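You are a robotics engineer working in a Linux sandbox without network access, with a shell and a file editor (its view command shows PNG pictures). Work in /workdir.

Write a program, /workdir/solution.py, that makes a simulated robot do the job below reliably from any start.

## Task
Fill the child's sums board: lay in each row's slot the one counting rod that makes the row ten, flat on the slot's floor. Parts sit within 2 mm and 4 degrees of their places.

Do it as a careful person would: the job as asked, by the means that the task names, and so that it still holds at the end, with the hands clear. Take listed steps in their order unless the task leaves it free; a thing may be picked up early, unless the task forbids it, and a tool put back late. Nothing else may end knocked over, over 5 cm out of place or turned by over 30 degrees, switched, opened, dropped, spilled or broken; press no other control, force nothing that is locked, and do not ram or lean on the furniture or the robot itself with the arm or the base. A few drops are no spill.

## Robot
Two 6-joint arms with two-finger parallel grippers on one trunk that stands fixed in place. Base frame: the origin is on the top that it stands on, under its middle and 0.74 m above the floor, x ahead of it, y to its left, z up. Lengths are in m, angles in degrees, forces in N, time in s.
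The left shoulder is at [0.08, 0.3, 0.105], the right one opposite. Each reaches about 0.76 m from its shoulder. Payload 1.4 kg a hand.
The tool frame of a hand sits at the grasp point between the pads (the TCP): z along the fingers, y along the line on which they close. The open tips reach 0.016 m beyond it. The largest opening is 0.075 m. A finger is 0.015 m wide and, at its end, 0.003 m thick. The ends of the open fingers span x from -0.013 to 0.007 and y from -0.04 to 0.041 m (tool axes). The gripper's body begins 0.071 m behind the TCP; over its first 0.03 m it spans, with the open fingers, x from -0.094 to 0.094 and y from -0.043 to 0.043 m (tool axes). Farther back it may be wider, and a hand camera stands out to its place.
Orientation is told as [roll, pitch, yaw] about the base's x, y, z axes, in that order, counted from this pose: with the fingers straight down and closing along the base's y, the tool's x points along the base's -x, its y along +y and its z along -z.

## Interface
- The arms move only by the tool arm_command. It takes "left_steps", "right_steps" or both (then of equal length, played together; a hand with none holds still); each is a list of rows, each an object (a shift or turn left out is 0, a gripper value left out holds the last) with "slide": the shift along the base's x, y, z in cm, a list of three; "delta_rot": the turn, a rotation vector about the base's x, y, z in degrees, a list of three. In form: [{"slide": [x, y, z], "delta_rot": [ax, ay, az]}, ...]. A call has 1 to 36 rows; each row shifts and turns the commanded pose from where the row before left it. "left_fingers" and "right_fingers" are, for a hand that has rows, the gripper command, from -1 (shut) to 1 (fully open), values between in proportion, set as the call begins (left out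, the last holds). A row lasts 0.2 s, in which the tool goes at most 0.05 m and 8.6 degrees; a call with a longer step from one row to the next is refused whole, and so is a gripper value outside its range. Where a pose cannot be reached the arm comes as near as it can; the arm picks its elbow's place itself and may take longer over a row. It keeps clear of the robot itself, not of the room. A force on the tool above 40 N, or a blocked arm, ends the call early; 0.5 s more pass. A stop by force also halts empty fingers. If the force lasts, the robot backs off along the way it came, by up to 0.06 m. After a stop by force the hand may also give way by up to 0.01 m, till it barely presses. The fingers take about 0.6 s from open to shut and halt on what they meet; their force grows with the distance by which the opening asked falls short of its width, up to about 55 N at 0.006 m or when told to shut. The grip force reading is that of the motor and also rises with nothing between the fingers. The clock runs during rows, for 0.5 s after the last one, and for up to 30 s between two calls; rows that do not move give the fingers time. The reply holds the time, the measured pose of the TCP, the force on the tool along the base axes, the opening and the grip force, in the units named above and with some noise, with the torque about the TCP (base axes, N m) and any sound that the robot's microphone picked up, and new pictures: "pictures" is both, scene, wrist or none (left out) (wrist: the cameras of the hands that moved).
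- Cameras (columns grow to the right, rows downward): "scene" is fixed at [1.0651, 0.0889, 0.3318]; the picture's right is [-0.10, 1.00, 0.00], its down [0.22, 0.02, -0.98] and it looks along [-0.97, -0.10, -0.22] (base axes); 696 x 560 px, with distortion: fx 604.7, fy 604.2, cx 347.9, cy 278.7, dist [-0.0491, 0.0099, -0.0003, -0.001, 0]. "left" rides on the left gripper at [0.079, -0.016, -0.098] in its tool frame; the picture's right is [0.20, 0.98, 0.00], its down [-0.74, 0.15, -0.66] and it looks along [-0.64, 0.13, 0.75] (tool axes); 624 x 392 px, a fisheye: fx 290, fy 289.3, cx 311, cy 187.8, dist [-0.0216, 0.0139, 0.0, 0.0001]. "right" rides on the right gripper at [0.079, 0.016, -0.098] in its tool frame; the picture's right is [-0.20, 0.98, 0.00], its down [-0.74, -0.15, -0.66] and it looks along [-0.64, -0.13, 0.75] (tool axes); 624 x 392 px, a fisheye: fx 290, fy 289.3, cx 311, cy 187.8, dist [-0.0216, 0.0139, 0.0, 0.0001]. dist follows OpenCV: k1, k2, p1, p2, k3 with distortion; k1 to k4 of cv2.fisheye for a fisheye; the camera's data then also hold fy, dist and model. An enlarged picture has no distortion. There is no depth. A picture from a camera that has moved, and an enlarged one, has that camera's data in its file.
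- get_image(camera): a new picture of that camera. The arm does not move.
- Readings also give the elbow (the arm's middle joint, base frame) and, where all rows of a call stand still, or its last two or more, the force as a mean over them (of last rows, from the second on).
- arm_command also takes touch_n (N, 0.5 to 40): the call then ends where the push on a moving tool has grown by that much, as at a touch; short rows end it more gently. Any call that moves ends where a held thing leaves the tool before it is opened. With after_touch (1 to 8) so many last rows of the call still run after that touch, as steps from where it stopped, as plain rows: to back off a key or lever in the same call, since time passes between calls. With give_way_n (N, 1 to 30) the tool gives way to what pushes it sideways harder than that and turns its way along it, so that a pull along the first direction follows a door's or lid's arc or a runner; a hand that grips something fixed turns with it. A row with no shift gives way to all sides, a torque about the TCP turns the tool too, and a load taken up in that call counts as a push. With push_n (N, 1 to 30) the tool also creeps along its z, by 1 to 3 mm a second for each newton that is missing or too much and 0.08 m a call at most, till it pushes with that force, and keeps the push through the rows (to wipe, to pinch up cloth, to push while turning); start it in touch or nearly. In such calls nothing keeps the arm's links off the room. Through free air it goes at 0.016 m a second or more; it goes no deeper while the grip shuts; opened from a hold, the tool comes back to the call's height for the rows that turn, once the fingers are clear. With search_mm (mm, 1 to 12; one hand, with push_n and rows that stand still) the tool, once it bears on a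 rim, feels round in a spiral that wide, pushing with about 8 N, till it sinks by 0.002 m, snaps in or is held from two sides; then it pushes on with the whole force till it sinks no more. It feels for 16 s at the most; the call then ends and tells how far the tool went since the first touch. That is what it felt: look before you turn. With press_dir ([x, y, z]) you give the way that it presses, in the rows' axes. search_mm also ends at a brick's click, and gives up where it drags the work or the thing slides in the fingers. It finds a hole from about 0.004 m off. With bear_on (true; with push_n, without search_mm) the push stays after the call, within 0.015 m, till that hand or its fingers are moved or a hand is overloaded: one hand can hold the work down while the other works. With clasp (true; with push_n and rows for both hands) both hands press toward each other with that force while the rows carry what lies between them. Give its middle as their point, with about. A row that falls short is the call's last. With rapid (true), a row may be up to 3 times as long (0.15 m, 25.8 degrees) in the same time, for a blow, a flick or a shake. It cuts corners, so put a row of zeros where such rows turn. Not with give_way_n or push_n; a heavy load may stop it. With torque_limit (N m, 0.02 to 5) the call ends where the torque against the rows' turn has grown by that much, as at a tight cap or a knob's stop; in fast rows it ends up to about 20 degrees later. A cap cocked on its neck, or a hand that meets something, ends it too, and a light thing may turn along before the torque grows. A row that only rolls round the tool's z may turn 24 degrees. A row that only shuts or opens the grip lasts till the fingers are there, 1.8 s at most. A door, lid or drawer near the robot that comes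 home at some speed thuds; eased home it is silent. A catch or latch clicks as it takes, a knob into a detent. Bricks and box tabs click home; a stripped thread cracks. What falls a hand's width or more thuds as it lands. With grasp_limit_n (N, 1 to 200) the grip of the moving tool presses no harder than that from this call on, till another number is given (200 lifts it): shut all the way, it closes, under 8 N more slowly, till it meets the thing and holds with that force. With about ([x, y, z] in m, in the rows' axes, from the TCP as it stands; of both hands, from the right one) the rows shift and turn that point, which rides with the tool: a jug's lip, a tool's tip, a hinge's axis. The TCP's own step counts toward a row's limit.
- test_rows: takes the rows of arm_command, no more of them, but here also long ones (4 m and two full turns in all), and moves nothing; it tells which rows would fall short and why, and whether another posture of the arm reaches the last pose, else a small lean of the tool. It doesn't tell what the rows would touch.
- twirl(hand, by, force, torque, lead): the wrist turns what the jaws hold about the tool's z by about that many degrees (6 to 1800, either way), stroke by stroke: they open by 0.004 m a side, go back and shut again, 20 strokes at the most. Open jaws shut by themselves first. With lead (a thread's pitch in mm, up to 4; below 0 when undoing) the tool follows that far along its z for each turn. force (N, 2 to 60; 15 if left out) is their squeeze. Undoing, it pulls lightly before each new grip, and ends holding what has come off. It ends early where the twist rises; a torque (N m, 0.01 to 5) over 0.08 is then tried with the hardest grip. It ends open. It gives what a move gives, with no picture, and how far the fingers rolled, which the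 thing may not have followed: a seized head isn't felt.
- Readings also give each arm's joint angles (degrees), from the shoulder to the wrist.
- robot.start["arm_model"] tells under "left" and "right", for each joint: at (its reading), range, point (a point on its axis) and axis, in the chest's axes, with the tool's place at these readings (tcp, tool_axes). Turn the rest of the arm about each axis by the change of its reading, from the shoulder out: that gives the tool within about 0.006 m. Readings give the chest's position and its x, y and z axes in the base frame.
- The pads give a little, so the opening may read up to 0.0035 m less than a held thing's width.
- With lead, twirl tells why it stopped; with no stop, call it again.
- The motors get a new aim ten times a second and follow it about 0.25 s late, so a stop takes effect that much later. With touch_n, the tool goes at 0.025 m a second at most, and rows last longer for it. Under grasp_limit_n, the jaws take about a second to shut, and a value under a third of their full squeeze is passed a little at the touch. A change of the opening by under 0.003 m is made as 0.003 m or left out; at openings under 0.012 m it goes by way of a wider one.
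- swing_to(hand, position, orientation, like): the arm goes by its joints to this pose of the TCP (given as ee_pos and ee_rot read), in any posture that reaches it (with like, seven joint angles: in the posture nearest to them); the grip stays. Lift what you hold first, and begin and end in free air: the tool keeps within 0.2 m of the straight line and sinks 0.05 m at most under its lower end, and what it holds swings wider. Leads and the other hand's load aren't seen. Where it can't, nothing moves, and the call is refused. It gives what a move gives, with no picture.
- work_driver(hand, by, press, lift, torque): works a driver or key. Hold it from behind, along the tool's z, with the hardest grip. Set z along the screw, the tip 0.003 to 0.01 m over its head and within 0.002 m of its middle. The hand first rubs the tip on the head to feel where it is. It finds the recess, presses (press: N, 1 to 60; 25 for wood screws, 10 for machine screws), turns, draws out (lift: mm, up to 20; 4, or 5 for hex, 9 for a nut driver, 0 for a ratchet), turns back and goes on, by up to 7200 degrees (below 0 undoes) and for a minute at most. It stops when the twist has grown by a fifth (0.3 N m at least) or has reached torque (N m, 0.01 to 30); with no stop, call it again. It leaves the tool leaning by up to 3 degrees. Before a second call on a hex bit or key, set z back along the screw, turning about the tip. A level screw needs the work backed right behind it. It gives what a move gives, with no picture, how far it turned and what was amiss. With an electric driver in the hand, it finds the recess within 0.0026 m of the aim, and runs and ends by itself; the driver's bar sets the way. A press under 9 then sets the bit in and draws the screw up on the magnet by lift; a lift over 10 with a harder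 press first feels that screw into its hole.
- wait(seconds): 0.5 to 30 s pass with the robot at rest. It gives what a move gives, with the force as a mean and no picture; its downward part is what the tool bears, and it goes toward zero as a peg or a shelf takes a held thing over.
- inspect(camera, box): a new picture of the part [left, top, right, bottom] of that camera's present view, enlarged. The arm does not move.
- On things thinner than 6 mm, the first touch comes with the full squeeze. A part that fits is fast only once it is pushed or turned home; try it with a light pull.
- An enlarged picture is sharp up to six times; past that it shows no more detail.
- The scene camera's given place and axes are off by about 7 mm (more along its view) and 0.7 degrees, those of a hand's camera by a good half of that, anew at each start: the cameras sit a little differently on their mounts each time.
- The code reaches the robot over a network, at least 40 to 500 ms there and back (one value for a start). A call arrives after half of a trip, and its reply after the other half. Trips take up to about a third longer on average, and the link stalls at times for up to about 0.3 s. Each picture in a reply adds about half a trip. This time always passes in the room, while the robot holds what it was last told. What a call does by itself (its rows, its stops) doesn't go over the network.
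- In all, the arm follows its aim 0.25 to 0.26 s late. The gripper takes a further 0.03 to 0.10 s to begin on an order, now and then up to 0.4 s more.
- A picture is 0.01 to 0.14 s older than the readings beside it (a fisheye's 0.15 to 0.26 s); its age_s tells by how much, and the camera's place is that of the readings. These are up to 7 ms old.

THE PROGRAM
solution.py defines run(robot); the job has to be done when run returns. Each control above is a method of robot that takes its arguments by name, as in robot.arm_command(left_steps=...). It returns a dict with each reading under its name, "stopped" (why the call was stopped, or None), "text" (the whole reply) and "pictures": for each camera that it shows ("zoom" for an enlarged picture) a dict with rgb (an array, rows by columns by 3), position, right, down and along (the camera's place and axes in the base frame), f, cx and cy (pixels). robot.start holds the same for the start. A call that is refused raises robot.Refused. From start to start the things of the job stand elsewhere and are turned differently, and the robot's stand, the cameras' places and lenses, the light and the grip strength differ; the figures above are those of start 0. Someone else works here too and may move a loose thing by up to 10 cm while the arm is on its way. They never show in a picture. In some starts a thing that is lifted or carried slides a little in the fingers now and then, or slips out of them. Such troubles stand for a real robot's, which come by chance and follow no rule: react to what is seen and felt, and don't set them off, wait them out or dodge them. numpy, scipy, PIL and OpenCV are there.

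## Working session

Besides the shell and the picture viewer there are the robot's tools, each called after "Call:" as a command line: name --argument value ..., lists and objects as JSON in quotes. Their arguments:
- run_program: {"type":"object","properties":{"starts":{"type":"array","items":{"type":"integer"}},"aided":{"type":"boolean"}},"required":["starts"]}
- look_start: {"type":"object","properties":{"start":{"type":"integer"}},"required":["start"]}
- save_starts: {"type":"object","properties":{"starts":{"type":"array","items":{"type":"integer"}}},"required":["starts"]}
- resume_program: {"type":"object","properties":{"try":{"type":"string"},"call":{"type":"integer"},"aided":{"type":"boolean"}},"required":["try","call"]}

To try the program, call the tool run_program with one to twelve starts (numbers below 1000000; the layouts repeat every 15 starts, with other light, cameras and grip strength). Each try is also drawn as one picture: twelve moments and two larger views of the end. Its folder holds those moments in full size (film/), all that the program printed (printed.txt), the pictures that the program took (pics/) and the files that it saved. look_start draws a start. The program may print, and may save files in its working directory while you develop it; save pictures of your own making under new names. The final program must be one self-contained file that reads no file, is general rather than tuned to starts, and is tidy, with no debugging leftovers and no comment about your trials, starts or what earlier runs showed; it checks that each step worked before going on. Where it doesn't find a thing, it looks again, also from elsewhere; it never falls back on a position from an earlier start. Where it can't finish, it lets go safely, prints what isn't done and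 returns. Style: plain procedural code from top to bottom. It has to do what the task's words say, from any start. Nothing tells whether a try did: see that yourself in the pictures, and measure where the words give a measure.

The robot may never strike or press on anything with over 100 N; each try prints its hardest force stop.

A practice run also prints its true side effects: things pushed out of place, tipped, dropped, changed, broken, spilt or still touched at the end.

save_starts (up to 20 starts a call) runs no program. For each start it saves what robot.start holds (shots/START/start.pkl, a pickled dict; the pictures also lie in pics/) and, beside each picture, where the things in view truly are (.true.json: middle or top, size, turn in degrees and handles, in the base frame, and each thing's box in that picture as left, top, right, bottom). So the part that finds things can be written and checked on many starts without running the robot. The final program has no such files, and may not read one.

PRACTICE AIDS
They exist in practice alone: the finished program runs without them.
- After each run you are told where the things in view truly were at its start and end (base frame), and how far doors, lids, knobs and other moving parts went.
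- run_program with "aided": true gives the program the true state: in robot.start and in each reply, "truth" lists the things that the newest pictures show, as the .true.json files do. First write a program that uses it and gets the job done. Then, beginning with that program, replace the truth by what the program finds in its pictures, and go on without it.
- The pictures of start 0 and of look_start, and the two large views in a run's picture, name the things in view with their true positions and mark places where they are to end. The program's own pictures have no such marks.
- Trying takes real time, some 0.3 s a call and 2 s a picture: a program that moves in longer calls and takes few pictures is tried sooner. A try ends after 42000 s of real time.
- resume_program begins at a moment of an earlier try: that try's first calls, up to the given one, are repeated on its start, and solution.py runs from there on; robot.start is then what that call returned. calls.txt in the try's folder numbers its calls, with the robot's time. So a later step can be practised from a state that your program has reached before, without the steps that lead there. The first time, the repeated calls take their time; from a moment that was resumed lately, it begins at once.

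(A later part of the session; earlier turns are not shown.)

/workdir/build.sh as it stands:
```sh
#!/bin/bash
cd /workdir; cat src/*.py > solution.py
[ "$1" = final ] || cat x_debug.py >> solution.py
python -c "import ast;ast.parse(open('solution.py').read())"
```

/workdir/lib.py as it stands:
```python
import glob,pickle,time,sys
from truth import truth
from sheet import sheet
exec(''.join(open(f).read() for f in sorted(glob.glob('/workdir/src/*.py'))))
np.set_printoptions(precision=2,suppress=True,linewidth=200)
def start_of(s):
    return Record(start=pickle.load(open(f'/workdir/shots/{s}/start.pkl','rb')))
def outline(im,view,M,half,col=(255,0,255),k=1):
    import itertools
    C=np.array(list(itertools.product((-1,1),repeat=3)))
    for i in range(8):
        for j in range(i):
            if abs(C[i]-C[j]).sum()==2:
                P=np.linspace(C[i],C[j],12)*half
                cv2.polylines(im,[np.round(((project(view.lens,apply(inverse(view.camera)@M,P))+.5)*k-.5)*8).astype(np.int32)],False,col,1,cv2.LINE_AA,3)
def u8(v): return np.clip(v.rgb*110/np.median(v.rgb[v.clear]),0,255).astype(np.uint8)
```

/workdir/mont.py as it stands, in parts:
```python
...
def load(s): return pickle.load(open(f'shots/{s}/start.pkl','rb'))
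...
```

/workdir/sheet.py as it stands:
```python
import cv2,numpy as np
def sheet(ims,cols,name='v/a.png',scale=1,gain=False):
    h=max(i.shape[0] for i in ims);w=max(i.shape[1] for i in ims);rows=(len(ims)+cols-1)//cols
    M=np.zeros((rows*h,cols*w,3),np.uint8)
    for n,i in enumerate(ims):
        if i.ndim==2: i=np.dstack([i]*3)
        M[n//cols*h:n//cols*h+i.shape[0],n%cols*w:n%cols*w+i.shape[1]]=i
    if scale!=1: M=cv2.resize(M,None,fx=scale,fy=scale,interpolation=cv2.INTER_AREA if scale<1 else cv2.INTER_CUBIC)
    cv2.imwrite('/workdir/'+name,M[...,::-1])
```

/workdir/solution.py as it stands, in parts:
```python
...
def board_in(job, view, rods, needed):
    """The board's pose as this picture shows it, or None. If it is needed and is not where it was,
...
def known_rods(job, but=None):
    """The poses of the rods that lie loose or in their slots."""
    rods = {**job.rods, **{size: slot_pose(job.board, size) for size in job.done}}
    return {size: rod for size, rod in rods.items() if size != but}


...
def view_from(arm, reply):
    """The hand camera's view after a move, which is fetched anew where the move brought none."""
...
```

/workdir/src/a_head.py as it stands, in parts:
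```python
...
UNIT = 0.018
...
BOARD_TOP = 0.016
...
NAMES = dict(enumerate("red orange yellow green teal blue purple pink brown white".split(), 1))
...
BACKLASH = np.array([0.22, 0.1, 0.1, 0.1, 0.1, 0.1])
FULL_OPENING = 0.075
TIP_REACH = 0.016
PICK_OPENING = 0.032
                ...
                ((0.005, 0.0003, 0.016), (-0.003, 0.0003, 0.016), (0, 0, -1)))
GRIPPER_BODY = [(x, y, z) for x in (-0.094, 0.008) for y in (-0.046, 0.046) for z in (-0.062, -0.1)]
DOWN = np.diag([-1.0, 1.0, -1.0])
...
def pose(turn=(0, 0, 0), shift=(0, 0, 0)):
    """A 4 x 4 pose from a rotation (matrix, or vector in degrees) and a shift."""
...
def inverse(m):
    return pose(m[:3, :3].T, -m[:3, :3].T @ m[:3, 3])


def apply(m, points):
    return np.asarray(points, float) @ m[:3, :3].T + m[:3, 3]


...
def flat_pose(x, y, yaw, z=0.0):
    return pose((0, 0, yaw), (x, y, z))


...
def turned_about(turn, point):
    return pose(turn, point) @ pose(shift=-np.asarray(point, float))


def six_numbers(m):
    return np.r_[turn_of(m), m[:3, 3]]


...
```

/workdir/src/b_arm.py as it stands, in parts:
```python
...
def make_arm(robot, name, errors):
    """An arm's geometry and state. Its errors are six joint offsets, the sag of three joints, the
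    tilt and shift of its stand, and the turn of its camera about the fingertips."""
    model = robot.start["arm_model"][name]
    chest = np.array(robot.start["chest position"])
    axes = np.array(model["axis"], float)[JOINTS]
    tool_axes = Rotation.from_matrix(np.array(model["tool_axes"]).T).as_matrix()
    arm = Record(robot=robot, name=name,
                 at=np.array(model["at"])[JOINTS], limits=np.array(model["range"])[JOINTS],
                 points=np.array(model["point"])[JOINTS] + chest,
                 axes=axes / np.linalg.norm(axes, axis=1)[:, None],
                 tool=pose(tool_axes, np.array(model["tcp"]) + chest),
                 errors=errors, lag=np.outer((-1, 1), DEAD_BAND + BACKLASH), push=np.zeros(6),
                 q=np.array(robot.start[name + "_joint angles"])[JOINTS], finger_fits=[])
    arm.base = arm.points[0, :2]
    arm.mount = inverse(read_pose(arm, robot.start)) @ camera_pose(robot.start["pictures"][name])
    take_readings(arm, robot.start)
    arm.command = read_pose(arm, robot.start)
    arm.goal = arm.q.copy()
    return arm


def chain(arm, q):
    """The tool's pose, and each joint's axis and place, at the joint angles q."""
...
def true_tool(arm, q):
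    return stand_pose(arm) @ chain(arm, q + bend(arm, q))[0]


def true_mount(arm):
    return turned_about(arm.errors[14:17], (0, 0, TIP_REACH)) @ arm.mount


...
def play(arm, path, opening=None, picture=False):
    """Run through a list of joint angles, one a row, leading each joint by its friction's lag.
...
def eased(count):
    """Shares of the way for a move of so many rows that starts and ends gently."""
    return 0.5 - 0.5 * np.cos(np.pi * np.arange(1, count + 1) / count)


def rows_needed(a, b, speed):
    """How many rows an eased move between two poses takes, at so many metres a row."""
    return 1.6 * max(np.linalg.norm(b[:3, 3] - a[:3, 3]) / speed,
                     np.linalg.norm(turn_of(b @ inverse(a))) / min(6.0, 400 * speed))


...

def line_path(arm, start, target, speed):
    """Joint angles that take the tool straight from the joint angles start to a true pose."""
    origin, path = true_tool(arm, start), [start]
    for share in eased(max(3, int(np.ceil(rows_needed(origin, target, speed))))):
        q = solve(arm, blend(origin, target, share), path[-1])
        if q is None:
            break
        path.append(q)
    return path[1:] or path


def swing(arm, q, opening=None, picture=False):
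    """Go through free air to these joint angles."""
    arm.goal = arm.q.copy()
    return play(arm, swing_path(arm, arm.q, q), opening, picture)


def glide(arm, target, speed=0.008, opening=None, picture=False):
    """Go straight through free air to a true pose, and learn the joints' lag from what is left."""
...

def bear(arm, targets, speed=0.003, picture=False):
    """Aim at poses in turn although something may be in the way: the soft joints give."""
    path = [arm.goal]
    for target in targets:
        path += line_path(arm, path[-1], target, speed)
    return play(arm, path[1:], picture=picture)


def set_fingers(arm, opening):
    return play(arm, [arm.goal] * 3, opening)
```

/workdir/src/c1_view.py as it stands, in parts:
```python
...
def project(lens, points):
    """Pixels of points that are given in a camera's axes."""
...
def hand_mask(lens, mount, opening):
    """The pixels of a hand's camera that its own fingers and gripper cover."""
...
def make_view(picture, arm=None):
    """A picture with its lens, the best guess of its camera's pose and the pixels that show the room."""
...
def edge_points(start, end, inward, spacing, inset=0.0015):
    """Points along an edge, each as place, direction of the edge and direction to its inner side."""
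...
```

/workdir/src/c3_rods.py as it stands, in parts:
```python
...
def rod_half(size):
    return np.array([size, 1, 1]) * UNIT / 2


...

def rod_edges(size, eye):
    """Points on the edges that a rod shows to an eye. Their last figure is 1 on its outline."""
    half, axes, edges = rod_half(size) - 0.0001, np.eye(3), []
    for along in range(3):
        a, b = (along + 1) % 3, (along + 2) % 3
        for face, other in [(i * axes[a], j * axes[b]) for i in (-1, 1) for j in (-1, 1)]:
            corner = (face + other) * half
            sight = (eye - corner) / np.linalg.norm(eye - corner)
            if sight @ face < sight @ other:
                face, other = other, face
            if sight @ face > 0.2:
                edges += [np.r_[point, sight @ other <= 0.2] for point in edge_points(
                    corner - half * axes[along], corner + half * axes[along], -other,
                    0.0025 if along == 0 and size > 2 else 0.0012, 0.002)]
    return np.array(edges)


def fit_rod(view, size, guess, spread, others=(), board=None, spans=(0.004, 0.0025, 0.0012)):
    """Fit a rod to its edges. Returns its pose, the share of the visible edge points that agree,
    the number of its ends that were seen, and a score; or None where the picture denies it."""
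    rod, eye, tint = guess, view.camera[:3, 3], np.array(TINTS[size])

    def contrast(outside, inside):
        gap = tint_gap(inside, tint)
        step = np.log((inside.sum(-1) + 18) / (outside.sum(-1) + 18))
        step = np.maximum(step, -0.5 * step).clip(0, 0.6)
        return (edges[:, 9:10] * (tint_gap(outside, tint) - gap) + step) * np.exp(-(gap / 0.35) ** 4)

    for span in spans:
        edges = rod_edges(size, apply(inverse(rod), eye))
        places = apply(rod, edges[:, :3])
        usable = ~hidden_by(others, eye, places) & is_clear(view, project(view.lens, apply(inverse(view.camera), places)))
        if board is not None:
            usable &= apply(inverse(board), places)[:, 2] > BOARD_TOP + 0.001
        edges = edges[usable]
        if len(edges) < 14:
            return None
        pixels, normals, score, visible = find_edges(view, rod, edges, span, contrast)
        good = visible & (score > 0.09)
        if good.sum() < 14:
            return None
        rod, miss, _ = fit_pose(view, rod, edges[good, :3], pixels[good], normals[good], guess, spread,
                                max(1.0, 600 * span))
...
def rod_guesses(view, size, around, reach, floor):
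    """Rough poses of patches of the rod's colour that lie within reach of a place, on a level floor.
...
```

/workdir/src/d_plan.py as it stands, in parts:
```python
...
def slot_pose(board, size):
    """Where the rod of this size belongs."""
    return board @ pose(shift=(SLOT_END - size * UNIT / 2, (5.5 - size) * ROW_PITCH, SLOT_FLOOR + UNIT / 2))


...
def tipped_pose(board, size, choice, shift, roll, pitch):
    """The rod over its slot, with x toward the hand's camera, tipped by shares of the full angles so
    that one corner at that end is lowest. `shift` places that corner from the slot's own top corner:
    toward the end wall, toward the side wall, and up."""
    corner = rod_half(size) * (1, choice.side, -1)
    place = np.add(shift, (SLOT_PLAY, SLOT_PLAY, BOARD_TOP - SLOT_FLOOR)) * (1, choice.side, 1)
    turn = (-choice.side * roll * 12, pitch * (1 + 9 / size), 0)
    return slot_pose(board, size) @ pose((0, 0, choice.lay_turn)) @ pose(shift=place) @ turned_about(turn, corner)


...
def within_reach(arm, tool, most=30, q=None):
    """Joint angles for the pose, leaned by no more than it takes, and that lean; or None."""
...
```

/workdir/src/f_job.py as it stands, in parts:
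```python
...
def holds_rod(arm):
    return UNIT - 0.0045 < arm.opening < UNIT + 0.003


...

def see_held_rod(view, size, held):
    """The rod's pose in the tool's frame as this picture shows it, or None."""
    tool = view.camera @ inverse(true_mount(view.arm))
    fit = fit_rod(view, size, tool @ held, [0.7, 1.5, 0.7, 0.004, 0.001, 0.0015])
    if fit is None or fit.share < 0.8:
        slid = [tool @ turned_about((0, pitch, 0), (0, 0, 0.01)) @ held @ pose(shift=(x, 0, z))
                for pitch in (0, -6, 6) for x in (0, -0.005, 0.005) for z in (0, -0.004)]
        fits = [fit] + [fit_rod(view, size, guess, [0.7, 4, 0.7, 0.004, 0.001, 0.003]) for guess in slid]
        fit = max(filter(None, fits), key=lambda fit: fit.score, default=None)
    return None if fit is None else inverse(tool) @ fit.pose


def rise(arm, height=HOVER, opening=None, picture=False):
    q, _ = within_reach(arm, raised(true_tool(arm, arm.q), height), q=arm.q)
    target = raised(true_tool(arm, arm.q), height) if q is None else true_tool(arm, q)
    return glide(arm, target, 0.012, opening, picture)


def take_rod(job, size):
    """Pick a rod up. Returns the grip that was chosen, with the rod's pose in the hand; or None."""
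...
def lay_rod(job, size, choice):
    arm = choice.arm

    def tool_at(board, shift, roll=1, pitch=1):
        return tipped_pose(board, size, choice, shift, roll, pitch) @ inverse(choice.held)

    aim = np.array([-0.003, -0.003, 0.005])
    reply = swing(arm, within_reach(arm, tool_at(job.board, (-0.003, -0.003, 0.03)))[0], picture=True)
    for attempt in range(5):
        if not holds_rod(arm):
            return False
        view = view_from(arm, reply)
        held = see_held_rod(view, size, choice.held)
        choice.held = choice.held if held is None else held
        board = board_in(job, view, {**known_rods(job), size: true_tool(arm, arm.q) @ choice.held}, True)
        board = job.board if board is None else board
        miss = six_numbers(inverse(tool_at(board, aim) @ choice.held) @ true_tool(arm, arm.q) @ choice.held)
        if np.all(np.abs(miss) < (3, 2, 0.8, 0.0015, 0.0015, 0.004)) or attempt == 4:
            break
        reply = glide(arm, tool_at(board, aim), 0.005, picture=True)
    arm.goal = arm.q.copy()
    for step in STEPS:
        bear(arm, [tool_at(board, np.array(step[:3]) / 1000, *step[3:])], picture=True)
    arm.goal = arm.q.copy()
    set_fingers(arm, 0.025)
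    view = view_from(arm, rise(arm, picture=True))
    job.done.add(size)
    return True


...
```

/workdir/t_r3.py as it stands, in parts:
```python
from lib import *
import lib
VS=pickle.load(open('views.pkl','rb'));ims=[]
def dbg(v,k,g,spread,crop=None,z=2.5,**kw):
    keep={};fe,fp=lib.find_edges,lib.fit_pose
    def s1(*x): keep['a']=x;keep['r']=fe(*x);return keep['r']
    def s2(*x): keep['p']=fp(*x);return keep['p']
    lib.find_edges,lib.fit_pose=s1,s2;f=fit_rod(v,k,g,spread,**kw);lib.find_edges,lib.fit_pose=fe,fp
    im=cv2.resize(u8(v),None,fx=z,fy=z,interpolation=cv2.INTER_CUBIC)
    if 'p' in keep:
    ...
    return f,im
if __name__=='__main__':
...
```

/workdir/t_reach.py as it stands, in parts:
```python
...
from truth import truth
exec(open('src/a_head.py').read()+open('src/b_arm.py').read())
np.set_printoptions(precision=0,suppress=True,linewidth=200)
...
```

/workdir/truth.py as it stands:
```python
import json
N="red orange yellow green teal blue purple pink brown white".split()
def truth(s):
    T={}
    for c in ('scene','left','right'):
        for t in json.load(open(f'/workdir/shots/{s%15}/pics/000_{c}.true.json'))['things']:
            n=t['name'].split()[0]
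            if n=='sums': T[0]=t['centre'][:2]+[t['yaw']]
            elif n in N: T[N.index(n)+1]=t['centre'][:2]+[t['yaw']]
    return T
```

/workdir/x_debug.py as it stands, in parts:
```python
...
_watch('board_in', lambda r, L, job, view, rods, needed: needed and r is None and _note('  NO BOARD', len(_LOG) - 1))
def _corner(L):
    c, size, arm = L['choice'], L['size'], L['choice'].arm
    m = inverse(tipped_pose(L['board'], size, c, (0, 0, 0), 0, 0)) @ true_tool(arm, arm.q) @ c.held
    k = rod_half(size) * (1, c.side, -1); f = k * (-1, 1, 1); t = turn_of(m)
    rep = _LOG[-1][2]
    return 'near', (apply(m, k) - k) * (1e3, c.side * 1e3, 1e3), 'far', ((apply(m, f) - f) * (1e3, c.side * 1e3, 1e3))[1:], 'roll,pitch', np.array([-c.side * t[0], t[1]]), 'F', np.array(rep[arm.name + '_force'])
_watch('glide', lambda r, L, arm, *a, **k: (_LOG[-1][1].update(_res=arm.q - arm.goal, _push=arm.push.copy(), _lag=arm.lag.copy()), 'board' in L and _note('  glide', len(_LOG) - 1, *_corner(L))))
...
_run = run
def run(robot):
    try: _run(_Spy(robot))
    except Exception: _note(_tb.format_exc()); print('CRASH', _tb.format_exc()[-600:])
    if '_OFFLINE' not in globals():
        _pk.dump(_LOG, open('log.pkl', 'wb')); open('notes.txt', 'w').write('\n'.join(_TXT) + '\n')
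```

```bash
cd /workdir && python - <<'E'
import re
s=open('src/c3_rods.py').read()
a=s.index('def rod_edges');b=s.index('def fit_rod')
s=s[:a]+'''def rod_edges(size, eye, focal):
    """Points on the edges that a rod shows to an eye. Their last figure is 1 on its outline.

    A face that shows only a few pixels wide is left out."""
    half, axes, edges = rod_half(size) - 0.0001, np.eye(3), []
    for along in range(3):
        a, b = (along + 1) % 3, (along + 2) % 3
        for face, other in [(i * axes[a], j * axes[b]) for i in (-1, 1) for j in (-1, 1)]:
            corner = (face + other) * half
            width = (eye - corner) * UNIT * focal / np.sum((eye - corner) ** 2)
            if width @ face < width @ other:
                face, other = other, face
            if width @ face > THIN and not THIN < width @ other < THIN2:
                edges += [np.r_[point, width @ other <= THIN] for point in edge_points(
                    corner - half * axes[along], corner + half * axes[along], -other,
                    0.0025 if along == 0 and size > 2 else 0.0012, 0.002)]
    return np.array(edges)


THIN, THIN2 = 1.5, 5


'''+s[b:]
s=s.replace("rod_edges(size, apply(inverse(rod), eye))","rod_edges(size, apply(inverse(rod), eye), view.lens[\"f\"])")
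open('src/c3_rods.py','w').write(s)
E
cat > t_rods2.py <<'E'
from lib import *
import lib
VS=pickle.load(open('views.pkl','rb'))
CASES=[]
for s,(B,V) in VS.items():
    T=truth(s);W=B@inverse(flat_pose(*T[0]))
    for tag,v,r in V:
        if tag[0]=='slot': continue
        for k in NAMES if tag[0]=='survey' else [tag[1]]:
            CASES.append((tag[0],v,k,rod_guesses(v,k,v.camera[:2,3],.33,0),W@flat_pose(*T[k],UNIT/2)))
def ev():
    R={'rod':[],'survey':[]};bad=0
    for tag,v,k,gs,M in CASES:
        f=max(filter(None,(fit_rod(v,k,g,[.5,.5,15,.02,.02,.003]) for g in gs)),key=lambda f:f.score,default=None)
        if f:
            d=inverse(M)@f.pose
            if np.linalg.norm(d[:2,3])>.012: bad+=1
            else: R[tag].append((f.share,d[2,3]*1e3,np.linalg.norm(d[:2,3])*1e3))
    return bad,[(t,len(x),np.mean(x,0).round(2),np.std(x,0).round(2)) for t,x in R.items()]
if __name__=='__main__':
  for lib.THIN,lib.THIN2 in((0,4),(1,4),(2,4),(2,2),(3,5),(4,4),(6,6)): print(lib.THIN,lib.THIN2,*ev())
E
python t_rods2.py
```

```text
0 4 2 [('rod', 59, array([ 0.96, -0.46,  2.27]), array([0.06, 0.8 , 1.28])), ('survey', 124, array([ 0.96, -0.45,  1.98]), array([0.08, 0.38, 1.09]))]
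1 4 3 [('rod', 59, array([ 0.96, -0.37,  2.25]), array([0.06, 0.79, 1.3 ])), ('survey', 124, array([ 0.96, -0.42,  1.96]), array([0.08, 0.38, 1.1 ]))]
2 4 3 [('rod', 59, array([ 0.95, -0.14,  2.18]), array([0.06, 0.82, 1.21])), ('survey', 124, array([ 0.96, -0.33,  1.96]), array([0.08, 0.4 , 1.11]))]
2 2 3 [('rod', 58, array([ 0.94, -0.12,  2.2 ]), array([0.08, 0.8 , 1.19])), ('survey', 124, array([ 0.95, -0.32,  1.95]), array([0.08, 0.4 , 1.08]))]
3 5 4 [('rod', 58, array([ 0.94, -0.05,  2.2 ]), array([0.08, 0.77, 1.19])), ('survey', 121, array([ 0.96, -0.28,  1.99]), array([0.07, 0.42, 1.13]))]
4 4 3 [('rod', 58, array([ 0.94, -0.01,  2.17]), array([0.08, 0.79, 1.19])), ('survey', 122, array([ 0.96, -0.25,  1.98]), array([0.07, 0.41, 1.11]))]
6 6 3 [('rod', 57, array([0.96, 0.11, 2.25]), array([0.07, 0.96, 1.17])), ('survey', 123, array([ 0.95, -0.15,  1.98]), array([0.06, 0.37, 1.14]))]
```

```bash
cd /workdir && python - <<'E'
s=open('src/c3_rods.py').read()
s=s.replace("width @ face > THIN and not THIN < width @ other < THIN2","width @ face > 1.5 and not 1.5 < width @ other < 4").replace("width @ other <= THIN]","width @ other < 4]").replace("THIN, THIN2 = 1.5, 5\n\n\n","")
s=s.replace('''Their last figure is 1 on its outline.

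    A face that shows only a few pixels wide is left out."""''','''Their last figure is 1 on its outline.
    The inner edge of a face that shows only a few pixels wide is left out."""''')
open('src/c3_rods.py','w').write(s)
E
for r in 008_start0 008_start1; do python replay.py $r see_held_rod,squared,board_in; done
cat > t_h2.py <<'E'
from lib import *
E=[]
for run_ in('008_start0','008_start1'):
  C=pickle.load(open(f'cap_{run_}.pkl','rb'));L=pickle.load(open(f'runs/{run_}/log.pkl','rb'));last=None;seen=set()
  for n,i,a,r in C:
    if n=='squared': pre=r
    if n=='see_held_rod': k=a[1];last=i
    if n=='board_in' and i==last and r is not None:
        v=a[1];tool=v.camera@inverse(true_mount(v.arm));T={t['name'].split()[0]:t for t in L[i][2]['truth']}
        if NAMES[k] not in T: continue
        t=T[NAMES[k]];b=T['sums'];tc=apply(inverse(flat_pose(*b['centre'][:2],b['yaw'])),t['centre'])
        f=fit_rod(v,k,tool@pre,[0.5, 1.0, 0.5, 0.004, 0.0005, 0.0015])
        def err(M):
            M=inverse(r)@M;c=np.abs(M[2,:3])@rod_half(k)*2;sg=np.sign(M[0,0])
            return np.r_[(M[:3,3]-tc)*1e3*(sg,1,1),(c-np.diff(t['foot_top_z'])[0])*1e3]
        if k not in seen or 0: print(k,i,v.arm.name[0],err(tool@pre).round(1),f and (err(f.pose).round(1),round(float(f.share),2),f.ends))
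        seen.add(k)
        if f: E.append(np.r_[err(tool@pre),err(f.pose)])
print(np.mean(E,0),np.std(E,0))
E
python t_h2.py
```

```text
90
95
10 23 r [1.  1.2 5.3 0.3] (array([0.2, 1.5, 4. , 2. ]), 0.97, 1)
9 39 l [ 0.  -0.3 -0.4  0.1] (array([ 0.2, -0.3, -0.2, -1. ]), 0.96, 1)
8 57 l [ 0.5  0.8 -0.  -0.3] (array([ 0.4,  0.8,  0.3, -0.7]), 0.99, 2)
7 73 r [ 2.7  1.3  1.5 -0.7] None
6 90 l [ 0.3 -0.  -0.9 -1.3] (array([-0. , -0.2, -0.8, -1.3]), 0.9, 2)
5 107 l [-0.8  0.5 -0.3  0.2] (array([-1.1,  0.3, -0.3,  0.1]), 0.74, 2)
4 123 r [-0.5 -0.  -2.5  0.7] (array([-1.2, -0. , -1.8,  0.9]), 0.73, 2)
3 140 r [-1.8 -0.6 -0.9 -0.2] (array([-1.6, -0.6, -0.4, -0.4]), 0.99, 2)
2 156 l [ 0.  -0.1 -1.8 -0.3] (array([-0.3, -0.3, -1.8, -0.4]), 0.91, 2)
1 172 r [-0.6 -0.3 -0.3 -0.9] (array([-1. , -0.4, -0.2, -0.8]), 1.0, 2)
10 19 l [ 0.2 -0.7 -3.  -1.3] (array([-0.5, -0.6, -2.7, -2. ]), 0.59, 1)
9 36 l [ 3.1 -1.  -0.6 -0.4] None
8 54 l [-0.4 -0.5 -0.4  0.4] (array([-1.1, -0.4, -0.3,  1. ]), 1.0, 1)
7 73 l [-0.3 -0.1 -0.9 -0.4] (array([ 0.3, -0.4, -0.5, -1.1]), 0.95, 2)
6 91 l [-1.7 -0.4 -0.1 -1.1] (array([-1. , -0.1,  0.2, -1.3]), 0.93, 2)
5 106 l [-0.6 -1.  -1.8  0.2] (array([-0.2, -0.6, -1.3,  0.2]), 0.98, 2)
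3 143 l [-1.3 -0.1 -2.   0.5] (array([-1. ,  0.4, -1.2,  0.8]), 0.99, 2)
2 158 l [ 0.   0.  -0.5  0.5] (array([-0.1,  0.3, -0.5,  0.6]), 0.89, 2)
1 176 l [ 0.8 -0.2 -1.1 -0.6] (array([-0.4, -0.1, -0.9, -0.6]), 1.0, 2)
[ 0.06 -0.18 -0.69 -0.3  -0.02 -0.15 -0.47 -0.42] [1.13 0.51 1.46 0.56 1.09 0.55 1.14 0.95]
```

```bash
cd /workdir && cat > t_h.py <<'E'
from t_r3 import *
ims=[]
for run_,calls in(('008_start0',(73,107,123,23)),('008_start1',(19,36,158,91))):
  for n,i,a,r in pickle.load(open(f'cap_{run_}.pkl','rb')):
    if n=='squared': pre=r
    if n=='see_held_rod' and i in calls:
        v,k,held=a;tool=v.camera@inverse(true_mount(v.arm))
        f,im=dbg(v,k,tool@pre,[0.5, 1.0, 0.5, 0.004, 0.0005, 0.0015],z=2);ims.append(im[:620,430:820])
sheet(ims,4)
E
python t_h.py
```

```text
(no output)
```

View /workdir/v/a.png

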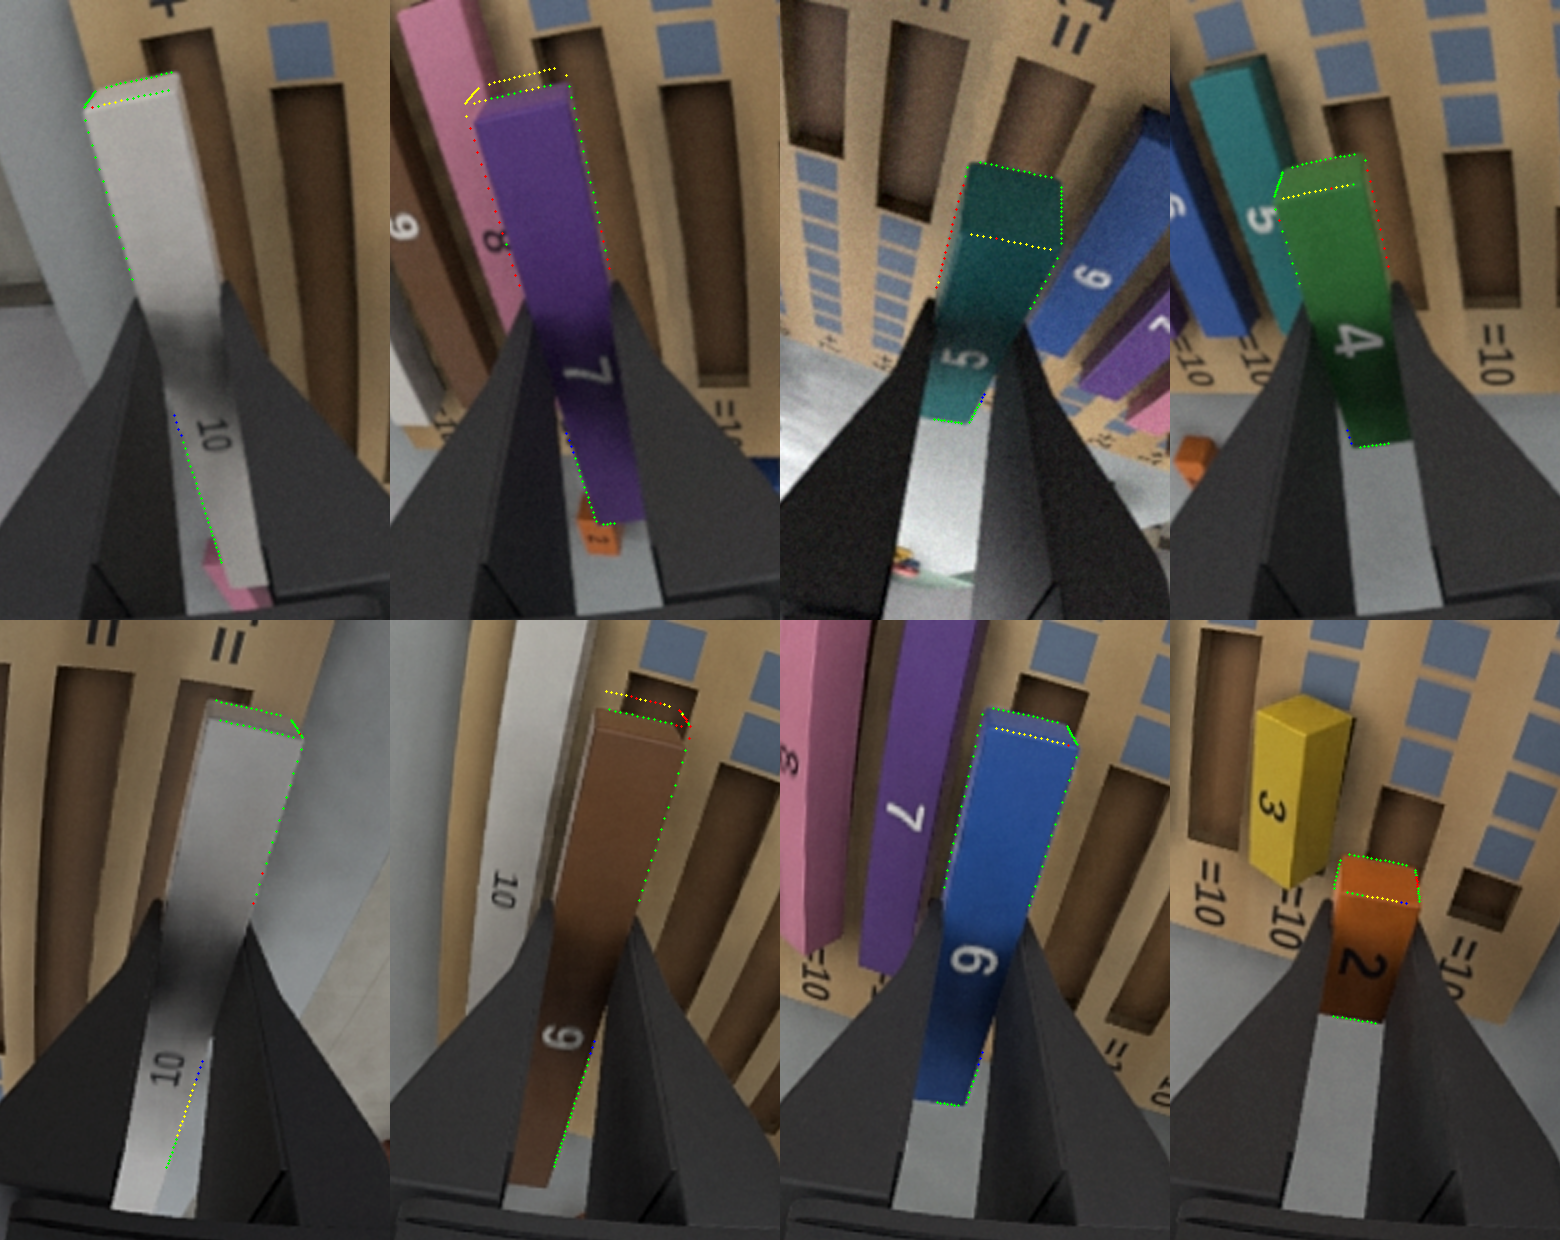

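```bash
cd /workdir && python - <<'E'
s=open('src/c3_rods.py').read()
a=s.index('def rod_edges');b=s.index('def fit_rod')
s=s[:a]+'''def rod_edges(size, eye, focal):
    """Points on the edges that a rod shows to an eye. Their last figure is 1 on its outline.
    The inner edge of a face that shows only a few pixels wide is left out."""
    half, axes, edges = rod_half(size) - 0.0001, np.eye(3), []

    def width(face):
        nearest = np.clip(eye, -half, half) * (1 - np.abs(face)) + face * half
        return (eye - nearest) @ face * UNIT * focal / (np.linalg.norm(eye - nearest) + UNIT / 2) ** 2

    for along in range(3):
        a, b = (along + 1) % 3, (along + 2) % 3
        for faces in [(i * axes[a], j * axes[b]) for i in (-1, 1) for j in (-1, 1)]:
            other, face = sorted(faces, key=width)
            corner = (face + other) * half
            if width(face) > 2 and not 2 < width(other) < 4:
                edges += [np.r_[point, width(other) < 4] for point in edge_points(
                    corner - half * axes[along], corner + half * axes[along], -other,
                    0.0025 if along == 0 and size > 2 else 0.0012, 0.002)]
    return np.array(edges)


'''+s[b:]
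s=s.replace('''        if board is not None:
            usable &= apply(inverse(board), places)[:, 2] > BOARD_TOP + 0.001
''','''        usable &= (edges[:, 9] > 0) | (span < 0.002)
        if board is not None:
            usable &= apply(inverse(board), places)[:, 2] > BOARD_TOP + 0.001
''')
open('src/c3_rods.py','w').write(s)
E
cat > t_b.py <<'E'
from lib import *
ims=[]
for run_,calls in(('008_start0',(23,)),('008_start1',(36,))):
  for n,i,a,r in pickle.load(open(f'cap_{run_}.pkl','rb')):
    if n=='see_held_rod' and i in calls:
        v=a[0];im=u8(v);m=true_mount(v.arm)
        for x,c in((0.008,(255,0,0)),(-0.002,(0,255,0)),(-0.012,(255,255,0))):
            P=project(v.lens,apply(inverse(m),[(x,y,-0.062) for y in np.linspace(-.046,.046,20)]))
            for p in P: cv2.circle(im,tuple(np.round(p).astype(int).tolist()),1,c,-1)
        ims.append(cv2.resize(im[200:,150:480],None,fx=2,fy=2))
sheet(ims,2)
E
python t_b.py; python t_h2.py; sed -i 's/^  for lib.THIN.*/  print(*ev())/' t_rods2.py; python t_rods2.py
```

```text
10 23 r [1.  1.2 5.3 0.3] (array([0.3, 1.4, 4.2, 1.4]), 0.84, 1)
9 39 l [ 0.  -0.3 -0.4  0.1] (array([ 0.2, -0.3, -0.2, -1. ]), 0.82, 1)
8 57 l [ 0.5  0.8 -0.  -0.3] (array([ 0.4,  0.8,  0.4, -0.7]), 0.99, 2)
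7 73 r [ 2.7  1.3  1.5 -0.7] (array([-0.8,  1.3,  0.9, -0.4]), 0.76, 1)
6 90 l [ 0.3 -0.  -0.9 -1.3] (array([-0. , -0.2, -0.8, -1.3]), 0.89, 2)
5 107 l [-0.8  0.5 -0.3  0.2] (array([-1.1,  0.3, -0.3,  0.1]), 0.74, 2)
4 123 r [-0.5 -0.  -2.5  0.7] (array([-1.2, -0. , -1.8,  0.9]), 0.73, 2)
3 140 r [-1.8 -0.6 -0.9 -0.2] (array([-1.6, -0.6, -0.5, -0.4]), 0.99, 2)
2 156 l [ 0.  -0.1 -1.8 -0.3] (array([-0.2, -0.2, -1.7, -0.4]), 0.91, 2)
1 172 r [-0.6 -0.3 -0.3 -0.9] (array([-1. , -0.4, -0.2, -0.8]), 1.0, 2)
10 19 l [ 0.2 -0.7 -3.  -1.3] (array([-0.3, -0.9, -2.2, -2.8]), 0.87, 1)
9 36 l [ 3.1 -1.  -0.6 -0.4] (array([-0.5, -0.9, -0.4, -0.8]), 0.95, 1)
8 54 l [-0.4 -0.5 -0.4  0.4] (array([-1.2, -0.4, -0.4,  1.1]), 1.0, 1)
7 73 l [-0.3 -0.1 -0.9 -0.4] (array([ 0.3, -0.4, -0.5, -1.1]), 0.95, 2)
6 91 l [-1.7 -0.4 -0.1 -1.1] (array([-1. , -0.1,  0.2, -1.3]), 0.93, 2)
5 106 l [-0.6 -1.  -1.8  0.2] (array([-0.2, -0.6, -1.3,  0.2]), 0.98, 2)
3 143 l [-1.3 -0.1 -2.   0.5] (array([-1. ,  0.4, -1.2,  0.8]), 0.99, 2)
2 158 l [ 0.   0.  -0.5  0.5] (array([-0.1,  0.3, -0.5,  0.6]), 0.91, 2)
1 176 l [ 0.8 -0.2 -1.1 -0.6] (array([-0.4, -0.1, -0.9, -0.6]), 1.0, 2)
[ 0.11 -0.16 -0.65 -0.29 -0.22 -0.12 -0.44 -0.45] [1.18 0.54 1.48 0.55 0.77 0.57 1.12 0.97]
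4 [('rod', 59, array([ 0.95, -0.27,  2.26]), array([0.07, 0.75, 1.3 ])), ('survey', 125, array([ 0.96, -0.36,  2.  ]), array([0.08, 0.43, 1.11]))]
```

View /workdir/v/a.png

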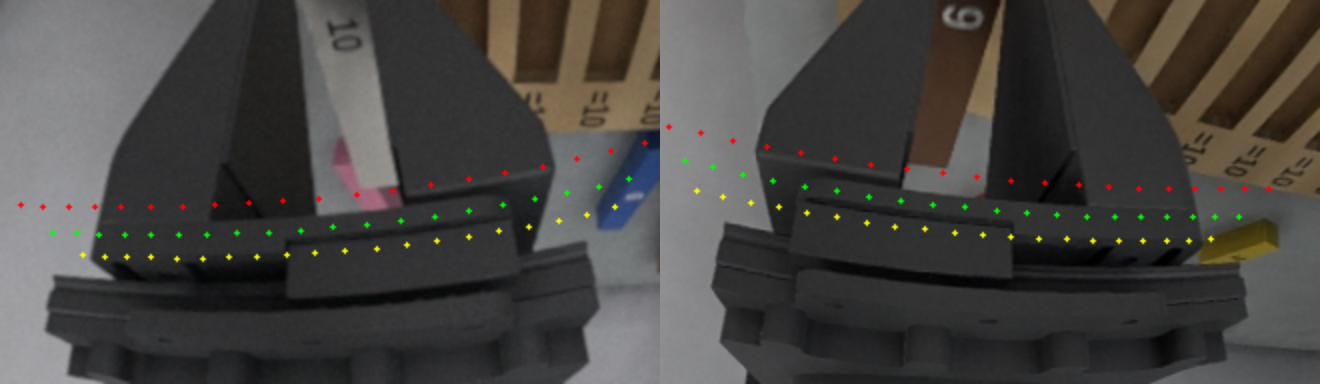

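```bash
cd /workdir && python - <<'E'
s=open('src/c3_rods.py').read()
s=s.replace('''            corner = (face + other) * half
            if width(face) > 2 and not 2 < width(other) < 4:
''','''            corner = (face + other) * half - face * UNIT / 2 * (0 < width(other) < 4)
            if width(face) >= 4:
''').replace("The inner edge of a face that shows only a few pixels wide is left out.","A face that shows only a few pixels wide counts as one edge along its middle.")
open('src/c3_rods.py','w').write(s)
s=open('src/a_head.py').read()
s=s.replace("for x in (-0.094, 0.008) for y","for x in (-0.094, 0.002) for y")
open('src/a_head.py','w').write(s)
s=open('t_h2.py').read()
s=s.replace("v=a[1];tool","v=a[1];v.clear=make_view(v.lens).clear&~hand_mask(v.lens,true_mount(v.arm),v.arm.opening);tool")
open('t_h2.py','w').write(s)
E
python t_h2.py; python t_rods2.py
```

```text
10 23 r [1.  1.2 5.3 0.3] (array([0.2, 1.5, 4. , 1.9]), 0.98, 1)
9 39 l [ 0.  -0.3 -0.4  0.1] (array([ 0. , -0.4, -0.3, -0.2]), 0.95, 1)
8 57 l [ 0.5  0.8 -0.  -0.3] (array([ 0.6,  1. ,  0.7, -1.2]), 0.99, 2)
7 73 r [ 2.7  1.3  1.5 -0.7] (array([-0.7,  1.3,  0.9, -0.4]), 0.9, 1)
6 90 l [ 0.3 -0.  -0.9 -1.3] (array([ 0.1, -0.2, -0.6, -1.5]), 0.91, 2)
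5 107 l [-0.8  0.5 -0.3  0.2] (array([-1.2,  0.3, -0.4,  0.1]), 0.79, 2)
4 123 r [-0.5 -0.  -2.5  0.7] (array([-1.3, -0.1, -1.9,  0.9]), 0.89, 2)
3 140 r [-1.8 -0.6 -0.9 -0.2] (array([-1.6, -0.6, -0.5, -0.4]), 0.8, 2)
2 156 l [ 0.  -0.1 -1.8 -0.3] (array([-0.3, -0.3, -1.8, -0.4]), 0.92, 2)
1 172 r [-0.6 -0.3 -0.3 -0.9] (array([-1. , -0.4, -0.3, -0.8]), 0.99, 2)
10 19 l [ 0.2 -0.7 -3.  -1.3] (array([-0.2, -0.7, -2.3, -2.7]), 0.75, 1)
9 36 l [ 3.1 -1.  -0.6 -0.4] (array([-0.3, -1. , -0. , -1.4]), 0.95, 1)
8 54 l [-0.4 -0.5 -0.4  0.4] (array([-0.8, -0.5,  0.1,  0.5]), 1.0, 1)
7 73 l [-0.3 -0.1 -0.9 -0.4] (array([ 0.3, -0.4, -0.4, -1.2]), 1.0, 2)
6 91 l [-1.7 -0.4 -0.1 -1.1] (array([-0.8, -0.3,  0.4, -1.3]), 0.94, 2)
5 106 l [-0.6 -1.  -1.8  0.2] (array([-0.2, -0.8, -1.2,  0.1]), 0.91, 2)
3 143 l [-1.3 -0.1 -2.   0.5] (array([-1.1,  0.1, -1.4,  0.8]), 0.94, 2)
2 158 l [ 0.   0.  -0.5  0.5] (array([-0.1,  0.2, -0.5,  0.6]), 0.9, 2)
1 176 l [ 0.8 -0.2 -1.1 -0.6] (array([-0.4, -0.1, -0.9, -0.6]), 1.0, 2)
[ 0.11 -0.16 -0.65 -0.29 -0.14 -0.11 -0.32 -0.52] [1.18 0.54 1.48 0.55 0.79 0.6  1.18 0.95]
4 [('rod', 59, array([ 0.97, -0.24,  2.23]), array([0.06, 0.75, 1.23])), ('survey', 125, array([ 0.95, -0.34,  2.06]), array([0.09, 0.56, 1.15]))]
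```

```bash
cd /workdir && python - <<'E'
s=open('src/a_head.py').read()
s=s.replace("FULL_OPENING = 0.075\n","STIFFNESS = np.radians([80, 80, 80, 10, 10, 10])\nFULL_OPENING = 0.075\n")
open('src/a_head.py','w').write(s)

s=open('src/b_arm.py').read()
a=s.index('def bear(');b=s.index('def set_fingers')
s=s[:a]+'''def bear(arm, stations, picture=False):
    """Go through stations in touch with the work. Each is a true pose, a force for the tool to
    exert there, and the point of the tool at which it acts: the soft joints are wound up for it."""
    q, path = arm.goal - arm.winding, []
    for target, force, point in stations:
        tool, axes, points = chain(arm, q)
        winding = np.cross(axes, apply(tool, point) - points) @ force / STIFFNESS
        way = line_path(arm, q, target, 0.003, max(3, np.abs(winding - arm.winding).max()))
        path += [q + arm.winding + share * (winding - arm.winding) for q, share in zip(way, eased(len(way)))]
        q, arm.winding = way[-1], winding
    return play(arm, path, picture=picture)


'''+s[b:]
s=s.replace("def line_path(arm, start, target, speed):","def line_path(arm, start, target, speed, least=3):").replace("eased(max(3, int(np.ceil(rows_needed(origin, target, speed)))))","eased(int(np.ceil(max(least, rows_needed(origin, target, speed)))))")
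s=s.replace("push=np.zeros(6),\n","push=np.zeros(6),\n                 winding=np.zeros(6),\n")
open('src/b_arm.py','w').write(s)

s=open('src/d_plan.py').read()
s=s.replace("roll * 12, pitch * (1 + 9 / size)","roll * 15, pitch * (2 + 8 / size)")
open('src/d_plan.py','w').write(s)

s=open('src/f_job.py').read()
a=s.index('def see_held_rod');b=s.index('def rise')
s=s[:a]+'''def see_held_rod(view, size, held):
    """The rod's pose in the tool's frame as this picture shows it, or None. One picture tells its
    depth and tilt only roughly, so those change much only where it has clearly slid."""
    tool = view.camera @ inverse(true_mount(view.arm))
    firm = fit_rod(view, size, tool @ held, [0.5, 0.4, 0.5, 0.003, 0.0005, 0.001])
    guesses = [held]
    if firm is None or firm.share < 0.75:
        guesses = [turned_about((0, pitch, 0), (0, 0, 0.01)) @ held @ pose(shift=(x, 0, z))
                   for pitch in (0, -6, 6, -12, 12) for x in (0, -0.006, 0.006) for z in (0, -0.004)]
    fits = [fit_rod(view, size, tool @ guess, [0.5, 4, 0.5, 0.004, 0.0005, 0.003]) for guess in guesses]
    loose = max(filter(None, fits), key=lambda fit: fit.score, default=None)
    if loose and firm:
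        slid = six_numbers(inverse(firm.pose) @ loose.pose)
        if loose.share < firm.share or (abs(slid[1]) < 3 and np.abs(slid[3:]).max() < 0.0025):
            loose = None
    return inverse(tool) @ (loose or firm).pose if loose or firm else None


'''+s[b:]
a=s.index('    aim = np.array');b=s.index('def run(')
s=s[:a]+'''    def station(x, y, z, roll, pitch, force, along):
        tool = tool_at(board, np.array([x, y, z]) / 1000, roll, pitch)
        level = tipped_pose(board, size, choice, (0, 0, 0), 0, 0)
        return (tool, level[:3, :3] @ np.multiply(force, (1, choice.side, 1)),
                apply(choice.held, rod_half(size) * (along, 0, -1)))

    aim = np.array([-0.004, -0.006, 0.005])
    reply = swing(arm, within_reach(arm, tool_at(job.board, (-0.004, -0.006, 0.03)))[0], picture=True)
    for attempt in range(5):
        if not holds_rod(arm):
            return False
        view = view_from(arm, reply)
        held = see_held_rod(view, size, choice.held)
        choice.held = choice.held if held is None else held
        board = board_in(job, view, {**known_rods(job), size: true_tool(arm, arm.q) @ choice.held}, True)
        board = job.board if board is None else board
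        miss = six_numbers(inverse(tool_at(board, aim) @ choice.held) @ true_tool(arm, arm.q) @ choice.held)
        if np.all(np.abs(miss) < (3, 2, 0.8, 0.002, 0.002, 0.004)) or attempt == 4:
            break
        reply = glide(arm, tool_at(board, aim), 0.005, picture=True)
    for step in STEPS:
        bear(arm, [station(*step)], picture=True)
    set_fingers(arm, 0.025)
    rise(arm, 0.03)
    view = view_from(arm, rise(arm, 0.03, FULL_OPENING, picture=True))
    job.done.add(size)
    return True


STEPS = [(-4, -6, -6, 1, 1, (0, 0, 0), 1),
         (-4, -6, -3, 1, 1, (0, 0, -5), 1),
         (1, -6, -3, 1, 1, (4.5, 0, -5), 1),
         (1, -6, -3, 1, 0, (3, 0, -6), 0),
         (0, 1, -5, 1, 0, (1, 4, -5), 0),
         (0, 0, -7, 0, 0, (0, 2, -8), 0),
         (0, 0, -7, 0, 0, (0, 0, 0), 0)]


'''+s[b:]
open('src/f_job.py','w').write(s)

s=open('x_debug.py').read()
s=s.replace("'F', np.array(rep[arm.name + '_force'])","'F', np.array(rep[arm.name + '_force']), *_true(rep, size, c)")
s=s.replace("def _corner(L):","""def _true(rep, size, c):
    T = {t['name'].split()[0]: t for t in rep.get('truth', [])}
    if NAMES[size] not in T or 'sums' not in T: return ()
    t, b = T[NAMES[size]], T['sums']
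    p = apply(inverse(slot_pose(flat_pose(*b['centre'][:2], b['yaw']), size) @ pose((0, 0, c.lay_turn))), t['centre']) * (1e3, c.side * 1e3, 1e3)
    return 'TRUE', p.round().astype(int), round(t['foot_top_z'][0] * 1e3 - 16), round(t['foot_top_z'][1] * 1e3 - 34), t['tilt']
def _corner(L):""")
open('x_debug.py','w').write(s)
E
./build.sh && python -c "import ast;ast.parse(open('/workdir/solution.py').read())"
```

```text
(no output)
```

Call:
run_program --starts '[0]' --aided true

```text
start 0: the program ran to its end; ended at 526 s after 299 calls; force stops 0; side effects: none; picture: runs/009_start0/film.png
truly, at the start (base frame, m): sums board middle [0.262, 0.022, 0.008], turned 88.0 degrees; red counting rod middle [0.322, -0.133, 0.009], turned 102.0 degrees; orange counting rod middle [0.35, 0.211, 0.009], turned 86.0 degrees; yellow counting rod middle [0.048, 0.139, 0.009], turned 58.0 degrees; green counting rod middle [0.387, -0.234, 0.009], turned 115.0 degrees; teal counting rod middle [0.132, -0.178, 0.009], turned 102.0 degrees; blue counting rod middle [0.272, 0.218, 0.009], turned 85.0 degrees; purple counting rod middle [0.196, -0.192, 0.009], turned 84.0 degrees; pink counting rod middle [0.428, 0.248, 0.009], turned 97.0 degrees; brown counting rod middle [0.215, 0.304, 0.009], turned 98.0 degrees; white counting rod middle [0.311, -0.251, 0.009], turned 97.0 degrees
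truly, at the end (base frame, m): sums board middle [0.261, 0.022, 0.008], turned 88.0 degrees; red counting rod middle [0.13, 0.102, 0.018], turned 88.0 degrees; orange counting rod middle [0.159, 0.091, 0.018], turned 88.0 degrees; yellow counting rod middle [0.188, 0.081, 0.018], turned 88.0 degrees; green counting rod middle [0.218, 0.071, 0.018], turned 88.0 degrees; teal counting rod middle [0.132, -0.178, 0.009], turned 102.0 degrees; blue counting rod middle [0.278, 0.052, 0.018], turned 88.0 degrees; purple counting rod middle [0.307, 0.041, 0.018], turned 88.0 degrees; pink counting rod middle [0.337, 0.031, 0.018], turned 88.0 degrees; brown counting rod middle [0.366, 0.022, 0.018], turned 88.0 degrees; white counting rod middle [0.396, 0.011, 0.018], turned 88.0 degrees
```

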